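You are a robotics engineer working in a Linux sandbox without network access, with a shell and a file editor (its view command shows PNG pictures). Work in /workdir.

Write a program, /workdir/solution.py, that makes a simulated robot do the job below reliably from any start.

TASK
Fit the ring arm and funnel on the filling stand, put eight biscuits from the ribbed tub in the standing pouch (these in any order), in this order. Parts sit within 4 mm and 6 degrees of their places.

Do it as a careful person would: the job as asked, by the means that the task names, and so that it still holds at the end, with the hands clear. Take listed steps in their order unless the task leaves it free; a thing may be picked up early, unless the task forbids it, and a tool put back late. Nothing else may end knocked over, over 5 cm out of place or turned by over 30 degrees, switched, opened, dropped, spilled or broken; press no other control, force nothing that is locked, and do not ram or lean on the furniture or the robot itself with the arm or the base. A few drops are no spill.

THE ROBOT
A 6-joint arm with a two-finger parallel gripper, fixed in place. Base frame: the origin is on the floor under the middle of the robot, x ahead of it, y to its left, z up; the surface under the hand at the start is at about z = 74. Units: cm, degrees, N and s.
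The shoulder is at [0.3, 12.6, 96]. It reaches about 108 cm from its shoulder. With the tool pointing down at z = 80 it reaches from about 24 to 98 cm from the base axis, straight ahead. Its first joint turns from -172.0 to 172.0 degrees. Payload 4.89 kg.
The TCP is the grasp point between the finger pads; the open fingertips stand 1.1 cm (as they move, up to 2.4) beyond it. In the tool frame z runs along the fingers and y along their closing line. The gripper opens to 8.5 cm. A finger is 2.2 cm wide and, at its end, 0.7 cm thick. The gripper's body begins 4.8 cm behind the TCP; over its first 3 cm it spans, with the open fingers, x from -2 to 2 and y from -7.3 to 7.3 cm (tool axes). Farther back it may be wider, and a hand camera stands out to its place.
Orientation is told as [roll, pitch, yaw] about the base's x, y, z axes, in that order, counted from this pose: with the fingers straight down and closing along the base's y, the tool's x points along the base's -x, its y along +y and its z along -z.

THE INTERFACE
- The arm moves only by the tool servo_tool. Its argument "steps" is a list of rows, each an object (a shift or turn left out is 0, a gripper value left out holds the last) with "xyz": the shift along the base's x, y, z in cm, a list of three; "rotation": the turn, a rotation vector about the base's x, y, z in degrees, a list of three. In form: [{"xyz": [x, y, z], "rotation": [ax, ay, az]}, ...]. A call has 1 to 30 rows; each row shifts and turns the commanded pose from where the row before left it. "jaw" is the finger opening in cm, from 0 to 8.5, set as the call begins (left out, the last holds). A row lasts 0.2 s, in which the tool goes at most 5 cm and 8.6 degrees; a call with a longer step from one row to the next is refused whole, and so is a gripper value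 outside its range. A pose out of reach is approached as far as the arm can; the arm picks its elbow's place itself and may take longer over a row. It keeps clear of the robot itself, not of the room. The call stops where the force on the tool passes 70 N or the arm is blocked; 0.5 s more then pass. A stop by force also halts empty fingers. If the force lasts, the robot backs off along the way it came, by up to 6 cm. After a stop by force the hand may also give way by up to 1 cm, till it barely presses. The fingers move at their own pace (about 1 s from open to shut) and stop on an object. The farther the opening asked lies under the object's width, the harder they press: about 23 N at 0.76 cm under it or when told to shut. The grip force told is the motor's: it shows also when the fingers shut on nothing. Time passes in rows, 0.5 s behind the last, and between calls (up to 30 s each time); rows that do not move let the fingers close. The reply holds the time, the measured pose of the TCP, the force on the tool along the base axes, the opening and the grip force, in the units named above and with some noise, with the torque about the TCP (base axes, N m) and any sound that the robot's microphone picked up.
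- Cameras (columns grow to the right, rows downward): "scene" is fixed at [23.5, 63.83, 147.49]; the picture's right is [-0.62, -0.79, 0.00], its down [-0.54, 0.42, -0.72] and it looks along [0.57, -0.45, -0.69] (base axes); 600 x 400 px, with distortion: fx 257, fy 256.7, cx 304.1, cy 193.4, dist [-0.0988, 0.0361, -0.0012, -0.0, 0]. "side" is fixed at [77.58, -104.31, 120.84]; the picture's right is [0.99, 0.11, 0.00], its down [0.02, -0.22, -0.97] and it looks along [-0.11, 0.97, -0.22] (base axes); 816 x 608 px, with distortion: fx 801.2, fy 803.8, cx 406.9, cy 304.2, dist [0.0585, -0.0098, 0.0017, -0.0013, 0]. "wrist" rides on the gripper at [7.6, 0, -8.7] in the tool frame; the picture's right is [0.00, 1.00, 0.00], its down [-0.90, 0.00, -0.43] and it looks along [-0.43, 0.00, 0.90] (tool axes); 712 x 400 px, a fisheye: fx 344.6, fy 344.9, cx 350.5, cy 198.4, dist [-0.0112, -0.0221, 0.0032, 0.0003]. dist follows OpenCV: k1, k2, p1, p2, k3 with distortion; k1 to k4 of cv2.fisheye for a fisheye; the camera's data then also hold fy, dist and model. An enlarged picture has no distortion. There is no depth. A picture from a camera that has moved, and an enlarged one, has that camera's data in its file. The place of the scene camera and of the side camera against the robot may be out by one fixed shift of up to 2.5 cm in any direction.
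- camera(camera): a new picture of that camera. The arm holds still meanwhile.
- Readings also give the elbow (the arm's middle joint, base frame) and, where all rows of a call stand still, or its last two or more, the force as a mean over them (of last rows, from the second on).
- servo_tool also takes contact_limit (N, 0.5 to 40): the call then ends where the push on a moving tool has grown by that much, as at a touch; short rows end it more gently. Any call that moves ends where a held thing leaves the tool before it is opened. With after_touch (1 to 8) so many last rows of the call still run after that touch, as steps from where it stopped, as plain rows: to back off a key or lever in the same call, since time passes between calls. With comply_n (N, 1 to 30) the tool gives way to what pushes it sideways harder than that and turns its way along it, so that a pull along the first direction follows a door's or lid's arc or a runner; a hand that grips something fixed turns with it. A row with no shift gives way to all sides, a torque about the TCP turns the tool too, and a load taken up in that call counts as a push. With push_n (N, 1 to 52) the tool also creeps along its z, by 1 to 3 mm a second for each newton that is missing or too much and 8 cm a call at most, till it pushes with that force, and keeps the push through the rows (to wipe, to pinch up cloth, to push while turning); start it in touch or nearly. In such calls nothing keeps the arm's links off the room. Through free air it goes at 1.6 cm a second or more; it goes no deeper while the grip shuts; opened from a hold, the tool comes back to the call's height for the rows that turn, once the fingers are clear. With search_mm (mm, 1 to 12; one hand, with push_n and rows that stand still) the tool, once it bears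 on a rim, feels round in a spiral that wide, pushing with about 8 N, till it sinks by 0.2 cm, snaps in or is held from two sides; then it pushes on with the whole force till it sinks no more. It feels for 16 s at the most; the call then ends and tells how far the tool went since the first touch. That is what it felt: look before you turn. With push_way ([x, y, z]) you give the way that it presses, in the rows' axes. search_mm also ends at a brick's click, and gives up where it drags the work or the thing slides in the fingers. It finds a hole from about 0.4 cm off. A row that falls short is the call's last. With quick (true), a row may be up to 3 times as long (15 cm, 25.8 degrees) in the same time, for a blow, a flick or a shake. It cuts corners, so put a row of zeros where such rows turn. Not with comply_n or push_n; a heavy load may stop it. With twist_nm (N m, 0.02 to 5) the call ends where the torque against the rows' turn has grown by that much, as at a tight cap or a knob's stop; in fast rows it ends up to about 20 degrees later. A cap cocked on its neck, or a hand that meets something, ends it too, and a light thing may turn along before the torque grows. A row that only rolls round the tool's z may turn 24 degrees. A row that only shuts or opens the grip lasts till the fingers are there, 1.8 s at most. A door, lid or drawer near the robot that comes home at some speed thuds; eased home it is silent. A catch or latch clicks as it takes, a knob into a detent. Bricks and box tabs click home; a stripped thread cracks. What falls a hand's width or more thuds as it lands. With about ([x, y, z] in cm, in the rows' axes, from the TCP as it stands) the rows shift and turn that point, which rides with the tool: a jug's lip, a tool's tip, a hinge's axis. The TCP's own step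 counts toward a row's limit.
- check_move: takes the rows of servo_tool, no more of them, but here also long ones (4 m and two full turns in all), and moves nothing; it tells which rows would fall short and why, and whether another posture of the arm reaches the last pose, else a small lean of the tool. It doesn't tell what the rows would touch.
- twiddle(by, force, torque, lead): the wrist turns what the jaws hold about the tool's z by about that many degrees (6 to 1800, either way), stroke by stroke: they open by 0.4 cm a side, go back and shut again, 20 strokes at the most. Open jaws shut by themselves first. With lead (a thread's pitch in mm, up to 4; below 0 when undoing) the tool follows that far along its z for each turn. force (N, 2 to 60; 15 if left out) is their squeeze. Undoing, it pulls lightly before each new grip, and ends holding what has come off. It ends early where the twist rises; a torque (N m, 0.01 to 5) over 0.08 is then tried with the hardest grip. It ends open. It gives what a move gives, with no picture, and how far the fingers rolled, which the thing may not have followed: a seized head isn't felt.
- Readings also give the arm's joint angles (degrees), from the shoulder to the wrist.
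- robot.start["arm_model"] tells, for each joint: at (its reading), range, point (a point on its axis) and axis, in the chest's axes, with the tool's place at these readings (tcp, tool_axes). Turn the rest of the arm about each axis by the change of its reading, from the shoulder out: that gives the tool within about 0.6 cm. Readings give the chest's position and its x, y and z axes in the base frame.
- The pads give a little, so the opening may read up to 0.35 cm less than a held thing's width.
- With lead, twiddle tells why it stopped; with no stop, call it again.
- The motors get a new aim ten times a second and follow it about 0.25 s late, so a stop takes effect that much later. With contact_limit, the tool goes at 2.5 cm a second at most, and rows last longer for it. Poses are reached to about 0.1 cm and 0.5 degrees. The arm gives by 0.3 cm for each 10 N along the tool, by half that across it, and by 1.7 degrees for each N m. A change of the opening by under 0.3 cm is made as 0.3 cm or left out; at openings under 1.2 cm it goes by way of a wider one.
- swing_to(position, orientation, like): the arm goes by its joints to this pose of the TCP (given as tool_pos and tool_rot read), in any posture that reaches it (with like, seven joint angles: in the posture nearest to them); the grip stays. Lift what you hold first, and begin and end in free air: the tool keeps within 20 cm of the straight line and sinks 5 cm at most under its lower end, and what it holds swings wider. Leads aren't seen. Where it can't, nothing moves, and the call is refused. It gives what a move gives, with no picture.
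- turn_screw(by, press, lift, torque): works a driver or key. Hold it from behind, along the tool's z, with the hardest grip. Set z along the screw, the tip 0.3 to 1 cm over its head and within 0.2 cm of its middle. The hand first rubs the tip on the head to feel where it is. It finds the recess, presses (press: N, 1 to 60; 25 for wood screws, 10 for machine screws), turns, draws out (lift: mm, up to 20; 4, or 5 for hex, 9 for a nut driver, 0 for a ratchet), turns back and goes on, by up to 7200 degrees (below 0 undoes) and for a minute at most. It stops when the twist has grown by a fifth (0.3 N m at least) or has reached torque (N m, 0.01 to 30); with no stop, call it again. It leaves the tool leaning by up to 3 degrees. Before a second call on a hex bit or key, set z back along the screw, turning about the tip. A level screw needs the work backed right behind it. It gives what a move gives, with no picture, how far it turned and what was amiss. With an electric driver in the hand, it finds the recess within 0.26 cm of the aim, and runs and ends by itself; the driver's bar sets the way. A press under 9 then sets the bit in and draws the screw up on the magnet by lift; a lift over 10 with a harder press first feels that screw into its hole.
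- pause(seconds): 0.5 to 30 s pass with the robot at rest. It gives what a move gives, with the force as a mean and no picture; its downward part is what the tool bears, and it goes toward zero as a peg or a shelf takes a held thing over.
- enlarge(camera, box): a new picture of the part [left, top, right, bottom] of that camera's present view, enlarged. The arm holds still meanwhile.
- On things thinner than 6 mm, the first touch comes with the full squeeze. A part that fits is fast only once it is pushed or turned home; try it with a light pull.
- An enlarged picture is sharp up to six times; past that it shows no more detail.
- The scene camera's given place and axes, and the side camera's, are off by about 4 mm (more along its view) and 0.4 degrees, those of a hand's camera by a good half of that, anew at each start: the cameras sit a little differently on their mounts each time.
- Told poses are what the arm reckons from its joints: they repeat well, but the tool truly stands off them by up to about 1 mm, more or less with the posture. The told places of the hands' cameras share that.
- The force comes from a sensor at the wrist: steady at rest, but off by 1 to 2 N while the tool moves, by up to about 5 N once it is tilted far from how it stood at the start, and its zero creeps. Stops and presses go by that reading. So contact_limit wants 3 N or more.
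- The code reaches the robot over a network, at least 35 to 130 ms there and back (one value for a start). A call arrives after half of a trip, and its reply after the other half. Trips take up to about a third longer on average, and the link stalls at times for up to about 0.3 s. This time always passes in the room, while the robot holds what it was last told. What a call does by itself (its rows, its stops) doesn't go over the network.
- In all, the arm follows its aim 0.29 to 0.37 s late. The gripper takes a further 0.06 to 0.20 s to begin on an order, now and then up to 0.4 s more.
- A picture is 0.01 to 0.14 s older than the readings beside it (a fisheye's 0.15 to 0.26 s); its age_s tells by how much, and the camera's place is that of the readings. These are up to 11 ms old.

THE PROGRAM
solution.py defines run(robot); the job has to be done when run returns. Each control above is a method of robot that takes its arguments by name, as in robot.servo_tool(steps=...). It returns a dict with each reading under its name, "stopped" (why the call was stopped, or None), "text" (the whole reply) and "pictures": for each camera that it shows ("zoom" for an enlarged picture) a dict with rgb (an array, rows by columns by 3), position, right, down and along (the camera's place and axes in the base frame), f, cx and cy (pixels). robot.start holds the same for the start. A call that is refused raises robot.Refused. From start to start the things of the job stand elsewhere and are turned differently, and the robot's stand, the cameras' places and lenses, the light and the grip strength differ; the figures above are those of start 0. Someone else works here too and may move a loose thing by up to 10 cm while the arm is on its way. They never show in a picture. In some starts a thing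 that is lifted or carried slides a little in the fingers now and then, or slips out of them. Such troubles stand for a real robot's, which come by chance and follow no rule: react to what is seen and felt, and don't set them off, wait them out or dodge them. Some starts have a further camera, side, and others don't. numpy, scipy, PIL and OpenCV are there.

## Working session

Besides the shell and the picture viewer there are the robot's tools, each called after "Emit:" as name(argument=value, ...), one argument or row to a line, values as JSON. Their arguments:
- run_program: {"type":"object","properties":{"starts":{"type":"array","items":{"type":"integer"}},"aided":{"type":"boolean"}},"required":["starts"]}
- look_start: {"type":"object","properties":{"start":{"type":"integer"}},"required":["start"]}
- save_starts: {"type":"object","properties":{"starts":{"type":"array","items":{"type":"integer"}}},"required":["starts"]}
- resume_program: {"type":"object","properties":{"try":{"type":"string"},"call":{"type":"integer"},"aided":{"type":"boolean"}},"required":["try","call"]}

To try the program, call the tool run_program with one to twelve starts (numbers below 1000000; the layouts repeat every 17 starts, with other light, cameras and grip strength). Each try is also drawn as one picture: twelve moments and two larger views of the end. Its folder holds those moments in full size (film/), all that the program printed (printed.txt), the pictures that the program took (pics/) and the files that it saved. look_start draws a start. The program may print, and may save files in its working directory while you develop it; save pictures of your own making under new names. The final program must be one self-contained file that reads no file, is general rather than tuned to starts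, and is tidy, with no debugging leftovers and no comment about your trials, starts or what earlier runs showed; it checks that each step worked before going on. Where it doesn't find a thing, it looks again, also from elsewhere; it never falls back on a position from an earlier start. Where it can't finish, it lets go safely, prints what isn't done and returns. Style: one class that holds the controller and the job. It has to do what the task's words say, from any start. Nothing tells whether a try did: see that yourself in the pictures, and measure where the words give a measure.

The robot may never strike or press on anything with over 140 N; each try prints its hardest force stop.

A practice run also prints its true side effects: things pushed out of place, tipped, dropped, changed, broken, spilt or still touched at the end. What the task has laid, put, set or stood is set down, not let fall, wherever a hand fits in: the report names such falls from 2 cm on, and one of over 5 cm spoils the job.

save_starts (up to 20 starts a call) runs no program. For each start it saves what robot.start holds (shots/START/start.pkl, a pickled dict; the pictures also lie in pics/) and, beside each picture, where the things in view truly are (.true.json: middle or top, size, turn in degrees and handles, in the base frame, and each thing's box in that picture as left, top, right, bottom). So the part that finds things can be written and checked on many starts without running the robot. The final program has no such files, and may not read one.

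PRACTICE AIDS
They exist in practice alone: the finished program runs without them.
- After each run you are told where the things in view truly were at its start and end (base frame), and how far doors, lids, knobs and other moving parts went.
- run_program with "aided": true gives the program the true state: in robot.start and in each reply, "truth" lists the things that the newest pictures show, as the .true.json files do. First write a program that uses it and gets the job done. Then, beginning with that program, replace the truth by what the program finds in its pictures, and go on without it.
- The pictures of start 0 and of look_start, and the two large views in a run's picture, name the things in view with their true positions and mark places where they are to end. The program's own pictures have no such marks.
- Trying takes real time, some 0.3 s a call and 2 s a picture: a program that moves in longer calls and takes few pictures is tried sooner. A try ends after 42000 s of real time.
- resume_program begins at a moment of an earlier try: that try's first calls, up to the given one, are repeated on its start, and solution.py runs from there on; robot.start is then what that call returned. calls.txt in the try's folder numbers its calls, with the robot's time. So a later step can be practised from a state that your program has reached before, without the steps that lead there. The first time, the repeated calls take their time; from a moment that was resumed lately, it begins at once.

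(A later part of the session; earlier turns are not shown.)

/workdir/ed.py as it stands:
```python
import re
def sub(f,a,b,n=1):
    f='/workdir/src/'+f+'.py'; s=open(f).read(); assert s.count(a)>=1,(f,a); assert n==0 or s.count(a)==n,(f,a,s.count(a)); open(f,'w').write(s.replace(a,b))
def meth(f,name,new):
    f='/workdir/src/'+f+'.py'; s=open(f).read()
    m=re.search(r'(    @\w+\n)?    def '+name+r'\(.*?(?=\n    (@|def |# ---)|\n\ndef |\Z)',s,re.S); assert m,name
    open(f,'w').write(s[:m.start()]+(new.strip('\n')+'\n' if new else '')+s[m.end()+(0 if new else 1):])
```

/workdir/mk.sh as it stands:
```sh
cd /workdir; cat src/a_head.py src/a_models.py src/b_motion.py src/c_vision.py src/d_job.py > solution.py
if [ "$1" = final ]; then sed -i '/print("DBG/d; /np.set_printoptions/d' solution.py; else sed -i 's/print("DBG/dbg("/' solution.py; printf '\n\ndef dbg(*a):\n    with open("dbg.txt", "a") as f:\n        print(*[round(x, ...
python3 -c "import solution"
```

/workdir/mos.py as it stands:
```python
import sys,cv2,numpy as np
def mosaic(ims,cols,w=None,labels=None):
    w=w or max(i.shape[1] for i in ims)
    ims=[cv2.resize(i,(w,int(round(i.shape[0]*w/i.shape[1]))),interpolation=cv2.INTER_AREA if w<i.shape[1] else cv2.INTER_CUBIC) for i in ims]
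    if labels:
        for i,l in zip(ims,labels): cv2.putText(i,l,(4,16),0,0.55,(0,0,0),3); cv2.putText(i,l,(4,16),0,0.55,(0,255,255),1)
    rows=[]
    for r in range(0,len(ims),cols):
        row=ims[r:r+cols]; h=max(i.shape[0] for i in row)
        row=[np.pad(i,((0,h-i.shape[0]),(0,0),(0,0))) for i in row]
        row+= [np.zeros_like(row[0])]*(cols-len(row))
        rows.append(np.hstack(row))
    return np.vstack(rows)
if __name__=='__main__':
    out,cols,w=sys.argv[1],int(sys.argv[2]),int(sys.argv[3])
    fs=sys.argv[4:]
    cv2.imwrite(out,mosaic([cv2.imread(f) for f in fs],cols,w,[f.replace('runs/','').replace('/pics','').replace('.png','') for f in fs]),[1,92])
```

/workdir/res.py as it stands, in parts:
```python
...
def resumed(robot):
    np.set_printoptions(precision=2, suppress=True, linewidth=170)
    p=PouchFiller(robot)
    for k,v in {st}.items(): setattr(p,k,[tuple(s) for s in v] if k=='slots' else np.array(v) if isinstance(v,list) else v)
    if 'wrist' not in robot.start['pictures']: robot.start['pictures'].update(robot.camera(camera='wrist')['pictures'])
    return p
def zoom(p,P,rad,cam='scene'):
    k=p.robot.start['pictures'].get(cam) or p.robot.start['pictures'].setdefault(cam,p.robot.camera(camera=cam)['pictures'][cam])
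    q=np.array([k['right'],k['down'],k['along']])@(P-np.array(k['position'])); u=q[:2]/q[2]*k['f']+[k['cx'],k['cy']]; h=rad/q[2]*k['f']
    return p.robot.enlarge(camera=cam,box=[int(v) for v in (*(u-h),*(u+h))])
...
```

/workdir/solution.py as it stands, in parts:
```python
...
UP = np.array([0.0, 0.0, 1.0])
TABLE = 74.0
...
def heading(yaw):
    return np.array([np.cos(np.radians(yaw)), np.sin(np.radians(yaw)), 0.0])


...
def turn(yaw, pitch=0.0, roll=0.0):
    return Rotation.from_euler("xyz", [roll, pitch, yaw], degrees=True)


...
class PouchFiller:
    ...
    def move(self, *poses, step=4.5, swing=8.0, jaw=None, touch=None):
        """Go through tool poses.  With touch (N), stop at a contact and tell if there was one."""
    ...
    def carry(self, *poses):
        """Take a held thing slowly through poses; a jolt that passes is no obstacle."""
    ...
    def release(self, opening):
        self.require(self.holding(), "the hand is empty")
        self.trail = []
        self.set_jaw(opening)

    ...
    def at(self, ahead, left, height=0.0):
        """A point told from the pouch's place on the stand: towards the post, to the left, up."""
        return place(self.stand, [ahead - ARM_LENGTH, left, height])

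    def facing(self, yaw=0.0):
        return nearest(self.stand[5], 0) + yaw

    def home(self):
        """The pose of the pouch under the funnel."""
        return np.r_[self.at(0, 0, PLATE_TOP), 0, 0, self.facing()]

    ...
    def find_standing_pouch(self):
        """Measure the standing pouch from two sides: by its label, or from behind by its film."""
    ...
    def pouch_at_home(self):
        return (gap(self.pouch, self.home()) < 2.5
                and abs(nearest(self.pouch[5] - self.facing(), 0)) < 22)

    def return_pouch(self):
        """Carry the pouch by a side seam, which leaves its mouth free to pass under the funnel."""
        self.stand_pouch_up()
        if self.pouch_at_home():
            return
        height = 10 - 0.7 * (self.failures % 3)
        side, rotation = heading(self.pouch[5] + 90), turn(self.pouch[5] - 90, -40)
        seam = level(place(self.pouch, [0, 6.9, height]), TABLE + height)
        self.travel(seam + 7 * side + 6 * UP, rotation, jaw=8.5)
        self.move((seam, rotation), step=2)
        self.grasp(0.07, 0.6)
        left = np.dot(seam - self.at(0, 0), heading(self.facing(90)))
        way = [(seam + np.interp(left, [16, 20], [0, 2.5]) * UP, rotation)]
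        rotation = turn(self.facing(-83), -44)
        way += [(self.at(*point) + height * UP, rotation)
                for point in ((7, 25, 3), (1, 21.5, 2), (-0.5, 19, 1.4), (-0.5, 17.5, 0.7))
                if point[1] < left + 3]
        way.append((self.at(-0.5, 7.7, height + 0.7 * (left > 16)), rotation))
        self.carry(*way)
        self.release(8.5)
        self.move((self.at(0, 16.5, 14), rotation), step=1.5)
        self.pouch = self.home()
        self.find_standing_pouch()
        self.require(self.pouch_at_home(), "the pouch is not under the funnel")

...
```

Emit:
resume_program(
  try="067_start61",
  call=457,
)

```text
start 61: the program ran to its end; ended at 878 s after 29 calls; force stops 0; side effects: fill pouch was pushed out of place; fill pouch is still touched; picture: runs/069_start61/film.png
truly, at the start (base frame, cm): ring arm middle [47.4, 27.9, 76.4], turned -53.0 degrees; wide funnel middle [69.7, 42.9, 78.3], turned 146.0 degrees; biscuit middle [80.8, -9.8, 76.3], turned -55.0 degrees; standing pouch middle [71.4, 16.3, 82.0]; biscuit middle [87.0, -4.6, 76.3], turned -44.0 degrees; biscuit middle [85.2, 2.8, 76.4], turned -43.0 degrees; biscuit middle [79.5, -2.9, 76.4], turned -43.0 degrees; biscuit middle [89.2, -1.3, 76.3], turned -55.0 degrees; biscuit middle [81.7, 0.6, 76.3], turned -54.0 degrees; biscuit middle [76.6, -5.6, 76.3], turned -44.0 degrees; biscuit middle [84.1, -7.4, 76.3], turned -44.0 degrees; ring rest middle [47.3, 27.8, 75.0], turned -53.0 degrees
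truly, at the end (base frame, cm): ring arm middle [73.2, 18.1, 95.2], turned -45.0 degrees; wide funnel middle [71.4, 16.3, 95.2], turned 146.0 degrees; biscuit middle [70.0, 38.2, 78.3], turned 19.0 degrees; standing pouch middle [68.8, 37.3, 83.8]; biscuit middle [67.3, 37.7, 78.3], turned 12.0 degrees; biscuit middle [66.7, 35.5, 77.0], turned 26.0 degrees; biscuit middle [69.8, 36.3, 77.2], turned 97.0 degrees; biscuit middle [71.6, 37.9, 76.9], turned 85.0 degrees; biscuit middle [70.3, 38.0, 77.7], turned 87.0 degrees; biscuit middle [66.4, 36.1, 78.2], turned 58.0 degrees; biscuit middle [67.8, 35.6, 77.9], turned 5.0 degrees; ring rest middle [47.3, 27.8, 75.0], turned -53.0 degrees; leaflet middle [101.7, 25.6, 87.3], turned -48.0 degrees; ribbed tub middle [83.3, -3.4, 75.1], turned -45.0 degrees
truly, parts that move: light switch rocker turns from -7 (shut) to 7 (open) degrees: 7 at the start, 7 to 7 on the way, 7 at the end
shut [62.83 34.32 83.92] [[-1.9, -2.2, -1.0], [-2.1, -2.2, -0.9], [-1.9, -2.1, -0.7]] [0.29, -0.31, 0.15] 0.15 None
None [62.83 34.32 84.44] [[-1.5, -2.2, -1.2], [-1.6, -2.0, -1.6], [-1.5, -2.2, -1.6]] [0.28, -0.24, 0.15] 0.15 None
None [62.81 34.34 84.92] [[-1.7, -1.8, -1.7], [-1.7, -1.9, -1.7], [-1.7, -1.7, -1.8]] [0.28, -0.29, 0.12] 0.15 None
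None [62.8  34.35 85.47] [[-1.8, -2.4, -1.6], [-2.2, -2.4, -1.5], [-2.0, -2.3, -1.5]] [0.34, -0.3, 0.14] 0.15 None
None [62.84 34.36 85.99] [[-1.9, -2.6, -1.3], [-1.7, -2.6, -1.5], [-1.7, -2.5, -1.5]] [0.34, -0.29, 0.16] 0.15 None
stopped in row 1: the force on the tool changed by as much a [62.83 34.34 86.43] [[-1.6, -2.0, -1.3], [-1.8, -2.0, -1.3], [-1.8, -2.2, -1.0]] [0.26, -0.25, 0.14] 0.15 None
```

```bash
cd /workdir; P=runs/069_start61/pics; python3 mos.py v/a.jpg 3 600 $(ls $P/*.png | grep -v -E "scene|side" | tail -9)
```

```text
(no output)
```

View /workdir/v/a.jpg

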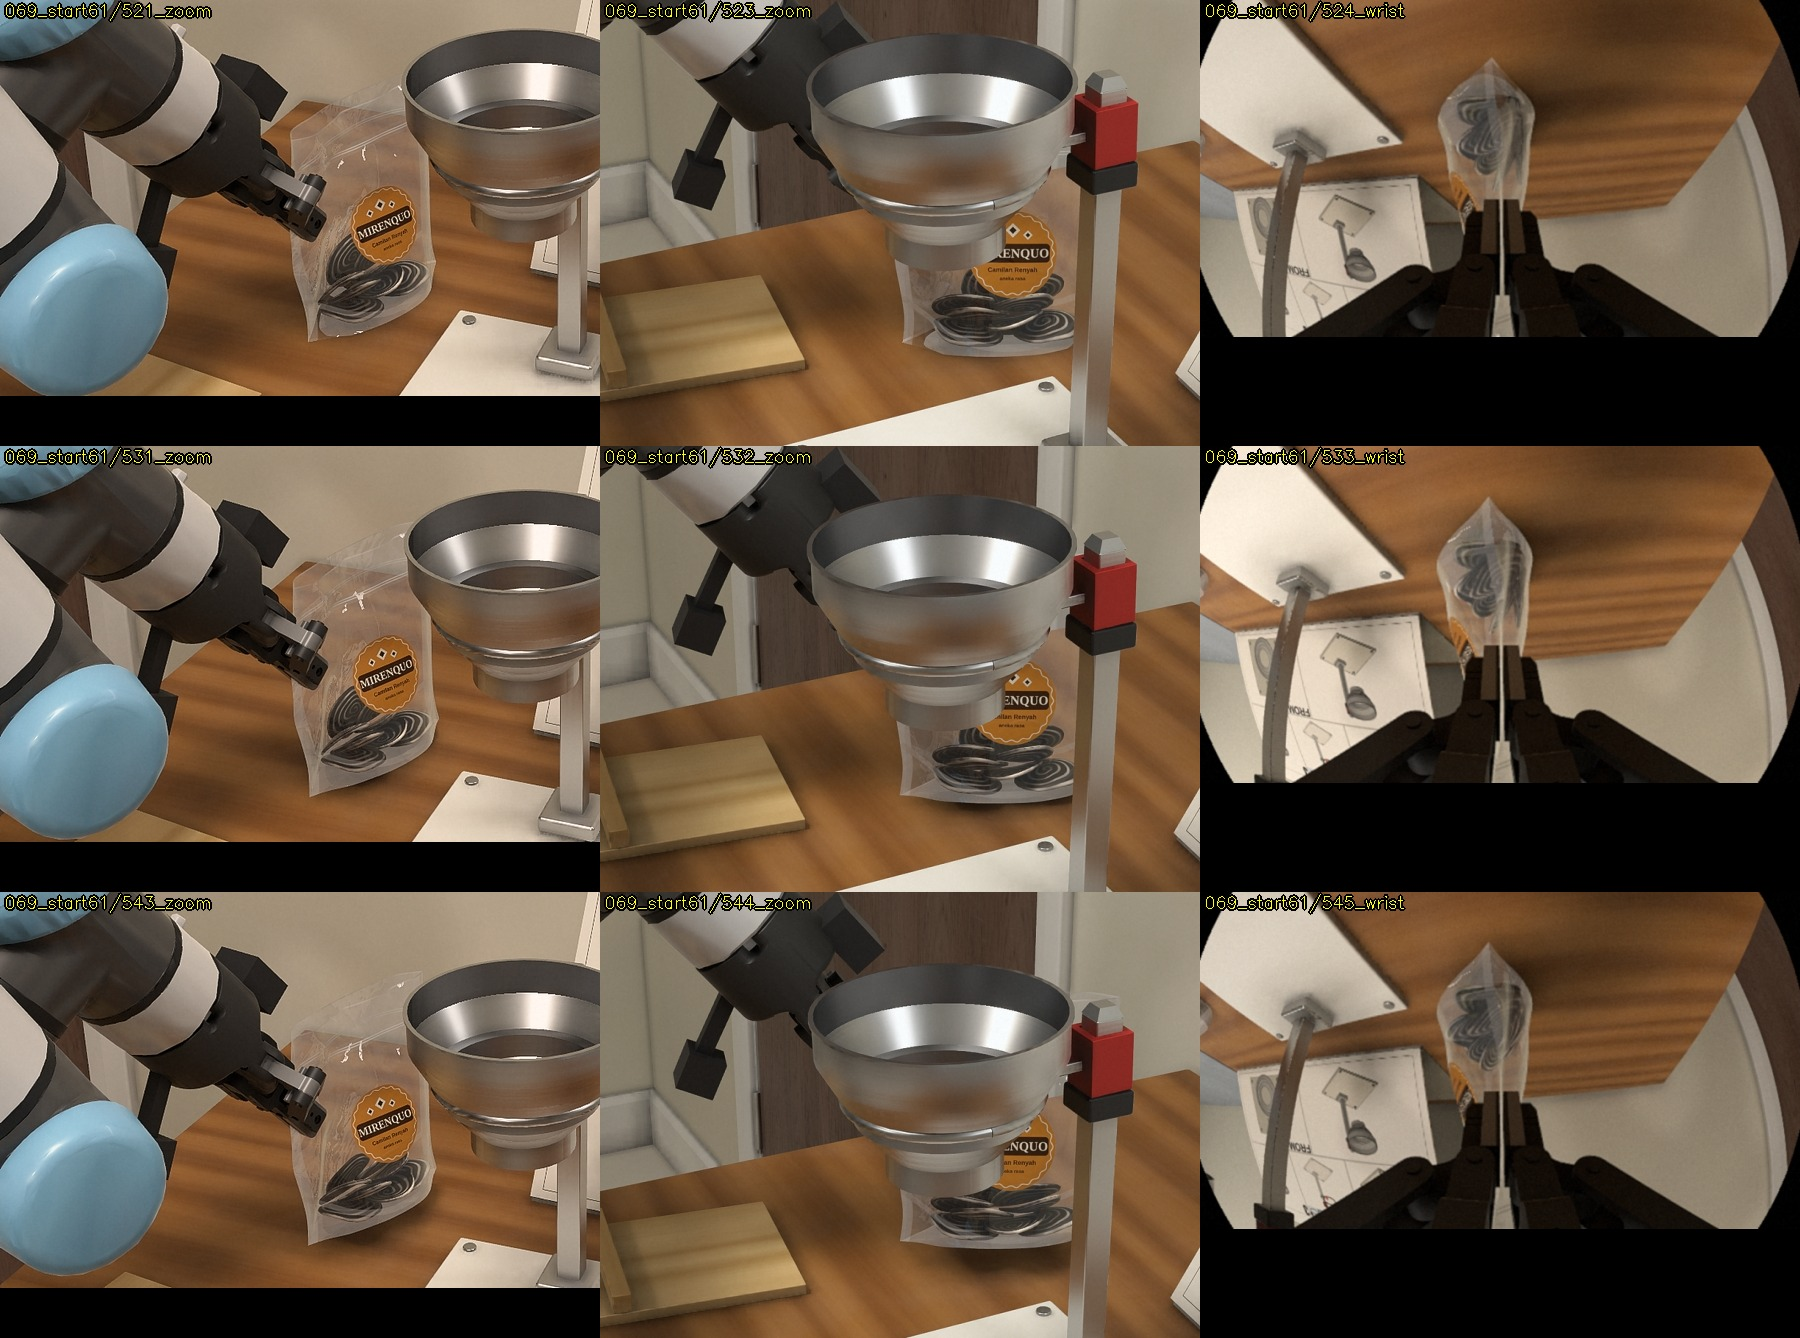

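```bash
cd /workdir; python3 - <<'EOT'
from ed import *
meth('b_motion','carry','')
sub('d_job','''        self.carry(*way)
''','''        self.move(*way, step=0.5, swing=2.5)
''')
EOT
awk '$2>=890 && $2<=900' runs/067_start61/calls.txt | tr '\n' ';'
cat > c.sh <<'EOT'
sh mk.sh; python3 res.py $1 "put the pouch back"; cat >> solution.py <<'EOF'
def run(robot):
    p=self=resumed(robot); p.opening=0
    seam,rotation=p.tool; height=seam[2]-TABLE
    left = np.dot(seam - self.at(0, 0), heading(self.facing(90)))
    way = [(seam + np.interp(left, [16, 20], [0, 2.5]) * UP, rotation)]
    rotation = turn(self.facing(-83), -44)
    way += [(self.at(*point) + height * UP, rotation)
            for point in ((7, 25, 3), (1, 21.5, 2), (-0.5, 19, 1.4), (-0.5, 17.5, 0.7))
            if point[1] < left + 3]
    way.append((self.at(-0.5, 7.7, height + 0.7 * (left > 16)), rotation))
    print(left)
    for w in way:
        self.move(w, step=0.5, swing=2.5); print(p.reading['contact_force']); zoom(p,p.at(3,8,10),17)
    self.release(8.5)
    self.move((self.at(0, 16.5, 14), rotation), step=1.5); zoom(p,p.at(3,8,10),17)
    self.pouch = self.home()
    self.find_standing_pouch(); print(p.pouch-p.home(),p.pouch_at_home())
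EOF
EOT
sh c.sh 067_start61
```

```text
479 893.9 s servo_tool;480 895.5 s servo_tool;481 897.7 s servo_tool;482 898.8 s servo_tool;483 899.8 s servo_tool; step put the pouch back 838.8 call 448
```

Emit:
resume_program(
  try="067_start61",
  call=457,
)

```text
start 61: the program ran to its end; ended at 893 s after 21 calls; force stops 0; side effects: none; picture: runs/070_start61/film.png
truly, at the start (base frame, cm): ring arm middle [47.4, 27.9, 76.4], turned -53.0 degrees; wide funnel middle [69.7, 42.9, 78.3], turned 146.0 degrees; biscuit middle [80.8, -9.8, 76.3], turned -55.0 degrees; standing pouch middle [71.4, 16.3, 82.0]; biscuit middle [87.0, -4.6, 76.3], turned -44.0 degrees; biscuit middle [85.2, 2.8, 76.4], turned -43.0 degrees; biscuit middle [79.5, -2.9, 76.4], turned -43.0 degrees; biscuit middle [89.2, -1.3, 76.3], turned -55.0 degrees; biscuit middle [81.7, 0.6, 76.3], turned -54.0 degrees; biscuit middle [76.6, -5.6, 76.3], turned -44.0 degrees; biscuit middle [84.1, -7.4, 76.3], turned -44.0 degrees; ring rest middle [47.3, 27.8, 75.0], turned -53.0 degrees
truly, at the end (base frame, cm): ring arm middle [73.2, 18.1, 95.2], turned -45.0 degrees; wide funnel middle [71.4, 16.3, 95.2], turned 146.0 degrees; biscuit middle [72.6, 16.1, 77.3], turned -45.0 degrees; standing pouch middle [70.6, 16.9, 82.1]; biscuit middle [71.2, 18.9, 77.0], turned -39.0 degrees; biscuit middle [68.5, 18.2, 75.3], turned -42.0 degrees; biscuit middle [70.7, 16.2, 75.6], turned 26.0 degrees; biscuit middle [72.6, 14.8, 75.2], turned 10.0 degrees; biscuit middle [71.8, 16.3, 76.4], turned 6.0 degrees; biscuit middle [68.3, 18.7, 76.7], turned -3.0 degrees; biscuit middle [68.8, 17.7, 76.2], turned -73.0 degrees; ring rest middle [47.3, 27.8, 75.0],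 turned -53.0 degrees; ribbed tub middle [83.3, -3.4, 75.1], turned -45.0 degrees
18.82662784654939
[-1.8, -2.3, -1.7]
[1.3, -2.1, -0.6]
[0.4, -2.2, -0.6]
[0.1, -1.2, -1.2]
[-0.2, -1.5, -0.8]
[  0.29  -0.16  -0.31  -3.73   8.1  -13.18] True
```

```bash
cd /workdir; P=runs/070_start61/pics; python3 mos.py v/a.jpg 4 460 $(ls $P/*zoom.png | tail -8)
```

```text
(no output)
```

View /workdir/v/a.jpg

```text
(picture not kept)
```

```bash
cd /workdir; sh mk.sh; tail -8 solution.py; ls runs | tail -2
```

```text
def run(robot):
    PouchFiller(robot).run()


def dbg(*a):
    with open("dbg.txt", "a") as f:
        print(*[round(x, 2) if isinstance(x, float) else x for x in a], file=f)
069_start61
070_start61
```

Emit:
run_program(
  starts=[76,77,78,79,80,81,82,83,84,85,86,87],
)

```text
start 76: the program ran to its end; ended at 745 s after 386 calls; force stops 0; side effects: none; picture: runs/071_start76/film.png
truly, at the start (base frame, cm): ring arm middle [59.8, 24.0, 76.1], turned -63.0 degrees; wide funnel middle [72.5, 39.5, 78.3], turned 153.0 degrees; biscuit middle [82.6, -1.5, 76.4], turned -54.0 degrees; standing pouch middle [78.5, 16.3, 82.0]; biscuit middle [79.2, -3.6, 76.3], turned -55.0 degrees; biscuit middle [89.2, 3.0, 76.4], turned -54.0 degrees; biscuit middle [82.5, -8.5, 76.3], turned -66.0 degrees; biscuit middle [92.4, -1.8, 76.3], turned -66.0 degrees; biscuit middle [86.2, -6.8, 76.3], turned -55.0 degrees; biscuit middle [89.6, -4.6, 76.3], turned -55.0 degrees; biscuit middle [85.4, 1.5, 76.3], turned -65.0 degrees; ring rest middle [57.5, 26.7, 75.0], turned -47.0 degrees
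truly, at the end (base frame, cm): ring arm middle [80.3, 18.1, 95.2], turned -45.0 degrees; wide funnel middle [78.5, 16.3, 95.2], turned 152.0 degrees; biscuit middle [79.2, 18.7, 77.1], turned -30.0 degrees; standing pouch middle [78.2, 16.7, 82.1]; biscuit middle [79.7, 16.5, 75.2], turned 90.0 degrees; biscuit middle [76.7, 18.3, 75.4], turned -20.0 degrees; biscuit middle [77.2, 16.5, 76.6], turned -44.0 degrees; biscuit middle [79.0, 15.3, 77.1], turned -75.0 degrees; biscuit middle [80.6, 15.6, 75.9], turned -43.0 degrees; biscuit middle [80.4, 15.4, 76.6], turned -51.0 degrees; biscuit middle [76.0, 18.4, 76.0], turned -155.0 degrees
truly, parts that move: light switch rocker turns from -7 (shut) to 7 (open) degrees: 7 at the start, 7 to 7 on the way, 7 at the end
Done.

start 77: the program ran to its end; ended at 712 s after 375 calls; force stops 0; side effects: none; picture: runs/071_start77/film.png
truly, at the start (base frame, cm): ring arm middle [48.1, 22.4, 75.9], turned 77.0 degrees; wide funnel middle [67.7, 45.8, 78.3], turned -106.0 degrees; biscuit middle [88.4, -1.7, 76.3], turned -46.0 degrees; standing pouch middle [67.9, 19.8, 82.0]; biscuit middle [81.0, 0.5, 76.3], turned -46.0 degrees; biscuit middle [89.8, 8.5, 76.4], turned -45.0 degrees; biscuit middle [86.3, 6.4, 76.3], turned -56.0 degrees; biscuit middle [91.4, 1.1, 76.3], turned -46.0 degrees; biscuit middle [85.0, -3.9, 76.3], turned -57.0 degrees; biscuit middle [84.0, 3.0, 76.4], turned -45.0 degrees; biscuit middle [93.8, 4.3, 76.3], turned -57.0 degrees; ring rest middle [48.0, 26.9, 75.0], turned -51.0 degrees
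truly, at the end (base frame, cm): ring arm middle [69.7, 21.6, 95.2], turned -45.0 degrees; wide funnel middle [67.8, 19.8, 95.2], turned -105.0 degrees; biscuit middle [68.6, 22.7, 77.0], turned -22.0 degrees; standing pouch middle [68.1, 20.5, 82.1]; biscuit middle [69.1, 21.8, 76.8], turned -26.0 degrees; biscuit middle [65.6, 21.8, 75.2], turned -81.0 degrees; biscuit middle [66.4, 20.8, 75.9], turned 16.0 degrees; biscuit middle [67.2, 19.9, 76.6], turned -20.0 degrees; biscuit middle [70.1, 19.1, 75.2], turned 106.0 degrees; biscuit middle [69.1, 19.2, 75.9], turned 94.0 degrees; biscuit middle [71.0, 18.9, 77.1], turned 31.0 degrees
truly, parts that move: light switch rocker turns from -7 (shut) to 7 (open) degrees: 7 at the start, 7 to 7 on the way, 7 at the end
Done.

start 78: the program ran to its end; ended at 739 s after 375 calls; force stops 0; side effects: none; picture: runs/071_start78/film.png
truly, at the start (base frame, cm): ring arm middle [47.4, 27.9, 76.4], turned -53.0 degrees; wide funnel middle [69.7, 42.9, 78.3], turned 146.0 degrees; biscuit middle [80.8, -9.8, 76.3], turned -55.0 degrees; standing pouch middle [71.4, 16.3, 82.0]; biscuit middle [87.0, -4.6, 76.3], turned -44.0 degrees; biscuit middle [85.2, 2.8, 76.4], turned -43.0 degrees; biscuit middle [79.5, -2.9, 76.4], turned -43.0 degrees; biscuit middle [89.2, -1.3, 76.3], turned -55.0 degrees; biscuit middle [81.7, 0.6, 76.3], turned -54.0 degrees; biscuit middle [76.6, -5.6, 76.3], turned -44.0 degrees; biscuit middle [84.1, -7.4, 76.3], turned -44.0 degrees; ring rest middle [47.3, 27.8, 75.0], turned -53.0 degrees
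truly, at the end (base frame, cm): ring arm middle [73.2, 18.1, 95.2], turned -45.0 degrees; wide funnel middle [71.5, 16.3, 95.2], turned 146.0 degrees; biscuit middle [72.3, 18.2, 77.0], turned -36.0 degrees; standing pouch middle [71.0, 16.7, 82.1]; biscuit middle [68.8, 18.5, 75.1], turned 27.0 degrees; biscuit middle [72.4, 16.2, 75.2], turned 8.0 degrees; biscuit middle [68.9, 18.5, 75.8], turned -47.0 degrees; biscuit middle [69.7, 17.4, 76.3], turned 6.0 degrees; biscuit middle [71.9, 15.9, 76.0], turned 20.0 degrees; biscuit middle [70.6, 15.6, 76.6], turned -42.0 degrees; biscuit middle [74.0, 14.8, 76.9], turned -85.0 degrees
truly, parts that move: light switch rocker turns from -7 (shut) to 7 (open) degrees: 7 at the start, 7 to 7 on the way, 7 at the end
Done.

start 79: the program ran to its end; ended at 769 s after 381 calls; force stops 0; side effects: none; picture: runs/071_start79/film.png
truly, at the start (base frame, cm): ring arm middle [50.3, 33.8, 76.4], turned -13.0 degrees; wide funnel middle [65.3, 50.9, 78.3], turned -144.0 degrees; biscuit middle [83.8, 9.1, 76.3], turned -69.0 degrees; standing pouch middle [71.4, 23.3, 82.0]; biscuit middle [87.7, 10.4, 76.4], turned -59.0 degrees; biscuit middle [84.0, 0.8, 76.3], turned -59.0 degrees; biscuit middle [90.6, 5.3, 76.3], turned -70.0 degrees; biscuit middle [77.3, 4.6, 76.3], turned -59.0 degrees; biscuit middle [80.2, -0.6, 76.3], turned -70.0 degrees; biscuit middle [87.5, 2.8, 76.3], turned -59.0 degrees; biscuit middle [80.8, 6.4, 76.4], turned -59.0 degrees
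truly, at the end (base frame, cm): ring arm middle [73.2, 25.2, 95.2], turned -45.0 degrees; wide funnel middle [71.5, 23.3, 95.2], turned -147.0 degrees; biscuit middle [70.6, 25.3, 76.5], turned -26.0 degrees; standing pouch middle [71.3, 23.7, 82.1]; biscuit middle [69.7, 24.4, 75.2], turned -78.0 degrees; biscuit middle [68.9, 25.3, 76.1], turned -74.0 degrees; biscuit middle [71.6, 22.5, 75.7], turned 8.0 degrees; biscuit middle [72.0, 22.1, 76.5], turned -23.0 degrees; biscuit middle [73.8, 22.1, 76.1], turned -25.0 degrees; biscuit middle [72.5, 26.0, 77.1], turned -33.0 degrees; biscuit middle [71.5, 25.3, 77.1], turned -59.0 degrees
truly, parts that move: light switch rocker turns from -7 (shut) to 7 (open) degrees: 7 at the start, 7 to 7 on the way, 7 at the end
Done.

start 80: the program ran to its end; ended at 745 s after 387 calls; force stops 0; side effects: none; picture: runs/071_start80/film.png
truly, at the start (base frame, cm): ring arm middle [48.3, 25.9, 76.5], turned 94.0 degrees; wide funnel middle [66.9, 46.8, 78.3], turned 155.0 degrees; biscuit middle [84.8, 0.6, 76.4], turned -59.0 degrees; standing pouch middle [71.4, 16.3, 82.0]; biscuit middle [81.3, -1.2, 76.3], turned -59.0 degrees; biscuit middle [84.1, -6.4, 76.3], turned -70.0 degrees; biscuit middle [94.6, -0.5, 76.3], turned -70.0 degrees; biscuit middle [91.8, 4.5, 76.4], turned -59.0 degrees; biscuit middle [91.5, -3.1, 76.3], turned -59.0 degrees; biscuit middle [88.0, -5.1, 76.3], turned -59.0 degrees; biscuit middle [87.8, 3.3, 76.3], turned -70.0 degrees; ring rest middle [50.5, 24.8, 75.0], turned -47.0 degrees
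truly, at the end (base frame, cm): ring arm middle [73.2, 18.1, 95.2], turned -45.0 degrees; wide funnel middle [71.5, 16.3, 95.1], turned 153.0 degrees; biscuit middle [70.2, 18.8, 76.9], turned -7.0 degrees; standing pouch middle [71.4, 16.8, 82.1]; biscuit middle [71.8, 16.9, 75.2], turned 101.0 degrees; biscuit middle [68.9, 18.4, 75.7], turned -80.0 degrees; biscuit middle [75.2, 16.0, 77.0], turned 109.0 degrees; biscuit middle [71.3, 15.6, 76.0], turned -18.0 degrees; biscuit middle [73.5, 14.9, 76.2], turned 23.0 degrees; biscuit middle [71.4, 18.0, 76.3], turned -25.0 degrees; biscuit middle [73.9, 16.5, 76.8], turned -16.0 degrees
truly, parts that move: light switch rocker turns from -7 (shut) to 7 (open) degrees: 7 at the start, 7 to 7 on the way, 7 at the end
Done.

start 81: the program ran to its end; ended at 746 s after 383 calls; force stops 0; side effects: none; picture: runs/071_start81/film.png
truly, at the start (base frame, cm): ring arm middle [49.5, 20.6, 76.4], turned -27.0 degrees; wide funnel middle [71.5, 45.6, 78.3], turned 56.0 degrees; biscuit middle [80.5, -6.8, 76.3], turned -64.0 degrees; standing pouch middle [71.4, 16.3, 82.0]; biscuit middle [83.1, 3.3, 76.3], turned -64.0 degrees; biscuit middle [86.9, 4.9, 76.4], turned -53.0 degrees; biscuit middle [90.3, 0.2, 76.3], turned -64.0 degrees; biscuit middle [87.5, -2.7, 76.3], turned -53.0 degrees; biscuit middle [84.2, -5.0, 76.3], turned -53.0 degrees; biscuit middle [80.4, 0.3, 76.4], turned -53.0 degrees; biscuit middle [77.1, -1.9, 76.3], turned -53.0 degrees
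truly, at the end (base frame, cm): ring arm middle [73.2, 18.1, 95.2], turned -45.0 degrees; wide funnel middle [71.4, 16.2, 95.2], turned 56.0 degrees; biscuit middle [72.1, 18.6, 77.1], turned -31.0 degrees; standing pouch middle [71.1, 16.6, 82.1]; biscuit middle [72.4, 16.2, 75.2], turned 14.0 degrees; biscuit middle [69.3, 18.1, 75.3], turned -41.0 degrees; biscuit middle [72.8, 15.9, 75.9], turned -14.0 degrees; biscuit middle [71.4, 16.0, 76.8], turned -61.0 degrees; biscuit middle [68.8, 17.9, 75.9], turned -84.0 degrees; biscuit middle [69.1, 17.6, 76.7], turned 59.0 degrees; biscuit middle [73.0, 14.9, 76.5], turned 14.0 degrees
truly, parts that move: light switch rocker turns from -7 (shut) to 7 (open) degrees: 7 at the start, 7 to 7 on the way, 7 at the end
Done.

start 82: the program ran to its end; ended at 764 s after 383 calls; force stops 0; side effects: none; picture: runs/071_start82/film.png
truly, at the start (base frame, cm): ring arm middle [46.0, 31.2, 75.8], turned 51.0 degrees; wide funnel middle [63.9, 41.2, 78.3], turned -141.0 degrees; biscuit middle [87.1, 6.5, 76.3], turned -70.0 degrees; standing pouch middle [67.9, 19.8, 82.0]; biscuit middle [90.8, 0.1, 76.3], turned -59.0 degrees; biscuit middle [87.3, -1.9, 76.3], turned -59.0 degrees; biscuit middle [93.9, 2.7, 76.3], turned -70.0 degrees; biscuit middle [91.1, 7.7, 76.4], turned -59.0 degrees; biscuit middle [80.6, 2.0, 76.3], turned -59.0 degrees; biscuit middle [83.5, -3.2, 76.3], turned -70.0 degrees; biscuit middle [84.1, 3.8, 76.4], turned -59.0 degrees
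truly, at the end (base frame, cm): ring arm middle [69.7, 21.6, 95.2], turned -45.0 degrees; wide funnel middle [67.9, 19.8, 95.2], turned -142.0 degrees; biscuit middle [68.7, 22.7, 77.1], turned -27.0 degrees; standing pouch middle [67.7, 20.5, 82.0]; biscuit middle [69.4, 19.0, 75.2], turned -46.0 degrees; biscuit middle [67.7, 22.5, 77.2], turned -36.0 degrees; biscuit middle [66.0, 20.1, 76.3], turned -33.0 degrees; biscuit middle [70.2, 19.7, 77.1], turned 15.0 degrees; biscuit middle [69.2, 20.6, 76.0], turned -45.0 degrees; biscuit middle [65.2, 22.0, 75.9], turned -45.0 degrees; biscuit middle [69.7, 18.8, 76.0], turned -33.0 degrees
truly, parts that move: light switch rocker turns from -7 (shut) to 7 (open) degrees: 7 at the start, 7 to 7 on the way, 7 at the end
Done.

start 83: the program ran to its end; ended at 766 s after 390 calls; force stops 0; side effects: none; picture: runs/071_start83/film.png
truly, at the start (base frame, cm): ring arm middle [30.9, 31.7, 75.5], turned -101.0 degrees; wide funnel middle [59.6, 45.0, 78.3], turned -55.0 degrees; biscuit middle [86.0, 5.1, 76.3], turned -66.0 degrees; standing pouch middle [60.8, 19.8, 82.0]; biscuit middle [76.0, -1.7, 76.3], turned -66.0 degrees; biscuit middle [78.9, 8.3, 76.3], turned -65.0 degrees; biscuit middle [79.8, 0.0, 76.3], turned -55.0 degrees; biscuit middle [83.1, 2.2, 76.3], turned -55.0 degrees; biscuit middle [72.7, 3.2, 76.3], turned -55.0 degrees; biscuit middle [82.7, 9.8, 76.4], turned -54.0 degrees; biscuit middle [76.1, 5.3, 76.4], turned -54.0 degrees; ring rest middle [40.0, 28.5, 75.0], turned -29.0 degrees; light switch rocker middle [62.5, 76.7, 124.3], turned to 7.0 degrees (shut -7.0, open 7.0)
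truly, at the end (base frame, cm): ring arm middle [62.7, 21.6, 95.2], turned -45.0 degrees; wide funnel middle [60.8, 19.8, 95.2], turned -56.0 degrees; biscuit middle [61.1, 22.4, 77.1], turned -27.0 degrees; standing pouch middle [60.5, 20.2, 82.1]; biscuit middle [60.9, 19.8, 76.2], turned -20.0 degrees; biscuit middle [61.1, 19.3, 75.6], turned 52.0 degrees; biscuit middle [58.4, 21.8, 75.2], turned -40.0 degrees; biscuit middle [62.6, 18.6, 75.3], turned -16.0 degrees; biscuit middle [59.8, 20.8, 76.4], turned 11.0 degrees; biscuit middle [57.9, 21.9, 76.2], turned -52.0 degrees; biscuit middle [63.0, 18.4, 76.8], turned 16.0 degrees
truly, parts that move: light switch rocker turns from -7 (shut) to 7 (open) degrees: 7 at the start, 7 to 7 on the way, 7 at the end
Trouble (fit the funnel): stopped in row 5: the held thing left the tool; the commanded pose is now the measured one
Done.

start 84: the program ran to its end; ended at 713 s after 374 calls; force stops 0; side effects: none; picture: runs/071_start84/film.png
truly, at the start (base frame, cm): ring arm middle [41.3, 26.2, 76.4], turned -47.0 degrees; wide funnel middle [59.0, 44.2, 78.3], turned -21.0 degrees; biscuit middle [81.4, -3.8, 76.3], turned -53.0 degrees; standing pouch middle [64.3, 16.3, 82.0]; biscuit middle [80.9, 3.7, 76.4], turned -53.0 degrees; biscuit middle [74.5, -8.0, 76.3], turned -64.0 degrees; biscuit middle [77.1, 2.1, 76.3], turned -64.0 degrees; biscuit middle [74.4, -0.9, 76.4], turned -53.0 degrees; biscuit middle [71.1, -3.1, 76.3], turned -53.0 degrees; biscuit middle [84.2, -1.0, 76.3], turned -64.0 degrees; biscuit middle [78.2, -6.2, 76.3], turned -53.0 degrees
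truly, at the end (base frame, cm): ring arm middle [66.2, 18.1, 95.2], turned -45.0 degrees; wide funnel middle [64.4, 16.2, 95.2], turned -21.0 degrees; biscuit middle [65.8, 19.0, 76.9], turned -37.0 degrees; standing pouch middle [64.0, 16.9, 82.0]; biscuit middle [65.7, 17.8, 76.8], turned -11.0 degrees; biscuit middle [64.2, 19.3, 77.1], turned 15.0 degrees; biscuit middle [63.2, 15.7, 76.4], turned -26.0 degrees; biscuit middle [66.1, 17.1, 77.4], turned -9.0 degrees; biscuit middle [66.2, 15.2, 75.2], turned -7.0 degrees; biscuit middle [64.6, 15.3, 76.1], turned 109.0 degrees; biscuit middle [61.7, 18.0, 75.8], turned 25.0 degrees
Done.

start 85: the program ran to its end; ended at 748 s after 377 calls; force stops 0; side effects: none; picture: runs/071_start85/film.png
truly, at the start (base frame, cm): ring arm middle [45.0, 25.7, 75.9], turned 36.0 degrees; wide funnel middle [66.8, 44.3, 78.3], turned -45.0 degrees; biscuit middle [84.8, -2.7, 76.4], turned -83.0 degrees; standing pouch middle [67.9, 12.7, 82.0]; biscuit middle [81.5, -9.6, 76.3], turned -83.0 degrees; biscuit middle [76.8, -3.5, 76.4], turned -83.0 degrees; biscuit middle [85.3, -8.5, 76.3], turned -94.0 degrees; biscuit middle [77.5, -10.0, 76.3], turned -83.0 degrees; biscuit middle [73.4, -9.7, 76.3], turned -94.0 degrees; biscuit middle [80.7, -2.2, 76.3], turned -93.0 degrees; biscuit middle [72.8, -3.7, 76.3], turned -83.0 degrees; ring rest middle [45.1, 23.2, 75.0], turned -50.0 degrees
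truly, at the end (base frame, cm): ring arm middle [69.7, 14.6, 95.2], turned -45.0 degrees; wide funnel middle [67.8, 12.7, 95.2], turned -45.0 degrees; biscuit middle [68.6, 14.8, 76.9], turned -26.0 degrees; standing pouch middle [67.8, 13.2, 82.1]; biscuit middle [67.2, 13.4, 76.2], turned -77.0 degrees; biscuit middle [68.2, 11.9, 75.2], turned 16.0 degrees; biscuit middle [68.9, 12.1, 76.0], turned -29.0 degrees; biscuit middle [70.1, 11.3, 75.9], turned 18.0 degrees; biscuit middle [65.6, 14.7, 75.8], turned -146.0 degrees; biscuit middle [65.5, 14.8, 75.2], turned -39.0 degrees; biscuit middle [70.0, 11.5, 76.7], turned -22.0 degrees
truly, parts that move: light switch rocker turns from -7 (shut) to 7 (open) degrees: 7 at the start, 7 to 7 on the way, 7 at the end
Done.

start 86: the program ran to its end; ended at 707 s after 375 calls; force stops 0; side effects: none; picture: runs/071_start86/film.png
truly, at the start (base frame, cm): ring arm middle [50.4, 25.6, 76.0], turned -164.0 degrees; wide funnel middle [67.1, 43.2, 78.3], turned 83.0 degrees; biscuit middle [85.5, 2.5, 76.3], turned -37.0 degrees; standing pouch middle [75.0, 19.8, 82.0]; biscuit middle [82.4, -4.9, 76.3], turned -27.0 degrees; biscuit middle [93.2, 2.9, 76.3], turned -38.0 degrees; biscuit middle [92.0, -0.9, 76.3], turned -27.0 degrees; biscuit middle [88.1, 5.6, 76.4], turned -26.0 degrees; biscuit middle [90.1, -4.5, 76.3], turned -27.0 degrees; biscuit middle [84.4, -1.5, 76.4], turned -26.0 degrees; biscuit middle [87.6, -7.7, 76.3], turned -38.0 degrees; ring rest middle [54.6, 27.8, 75.0], turned -45.0 degrees
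truly, at the end (base frame, cm): ring arm middle [76.8, 21.6, 95.2], turned -45.0 degrees; wide funnel middle [75.0, 19.7, 95.2], turned 80.0 degrees; biscuit middle [75.1, 21.5, 75.6], turned -47.0 degrees; standing pouch middle [75.4, 20.7, 82.1]; biscuit middle [77.4, 19.3, 75.2], turned -25.0 degrees; biscuit middle [73.2, 21.9, 75.3], turned -31.0 degrees; biscuit middle [77.8, 21.8, 76.9], turned -31.0 degrees; biscuit middle [78.0, 19.1, 76.0], turned -81.0 degrees; biscuit middle [76.2, 19.8, 76.4], turned -49.0 degrees; biscuit middle [75.2, 20.5, 77.0], turned -51.0 degrees; biscuit middle [72.7, 22.0, 76.7], turned -152.0 degrees
truly, parts that move: light switch rocker turns from -7 (shut) to 7 (open) degrees: 7 at the start, 7 to 7 on the way, 7 at the end
Trouble (fit the funnel): the part is no longer where it was seen
Done.

start 87: the program ran to its end; ended at 712 s after 373 calls; force stops 0; side effects: none; picture: runs/071_start87/film.png
truly, at the start (base frame, cm): ring arm middle [40.7, 34.3, 75.9], turned -129.0 degrees; wide funnel middle [63.1, 43.6, 78.3], turned 98.0 degrees; biscuit middle [79.4, 0.1, 76.3], turned -41.0 degrees; standing pouch middle [64.3, 16.3, 82.0]; biscuit middle [73.2, -10.2, 76.3], turned -41.0 degrees; biscuit middle [70.4, -3.8, 76.4], turned -29.0 degrees; biscuit middle [74.5, 3.1, 76.4], turned -29.0 degrees; biscuit middle [75.9, -7.1, 76.3], turned -30.0 degrees; biscuit middle [71.7, 0.1, 76.3], turned -40.0 degrees; biscuit middle [68.2, -7.1, 76.3], turned -30.0 degrees; biscuit middle [78.0, -3.6, 76.3], turned -30.0 degrees
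truly, at the end (base frame, cm): ring arm middle [66.2, 18.1, 95.2], turned -45.0 degrees; wide funnel middle [64.4, 16.4, 95.2], turned 102.0 degrees; biscuit middle [66.0, 18.6, 77.0], turned -32.0 degrees; standing pouch middle [64.2, 16.9, 82.1]; biscuit middle [65.3, 16.2, 75.4], turned -4.0 degrees; biscuit middle [63.2, 18.2, 76.6], turned -23.0 degrees; biscuit middle [62.3, 18.3, 76.0], turned -98.0 degrees; biscuit middle [66.5, 15.6, 75.8], turned -38.0 degrees; biscuit middle [62.7, 17.3, 75.2], turned -16.0 degrees; biscuit middle [67.0, 15.5, 76.4], turned -15.0 degrees; biscuit middle [65.1, 16.3, 77.2], turned -45.0 degrees
truly, parts that move: light switch rocker turns from -7 (shut) to 7 (open) degrees: 7 at the start, 7 to 7 on the way, 7 at the end
Done.
```

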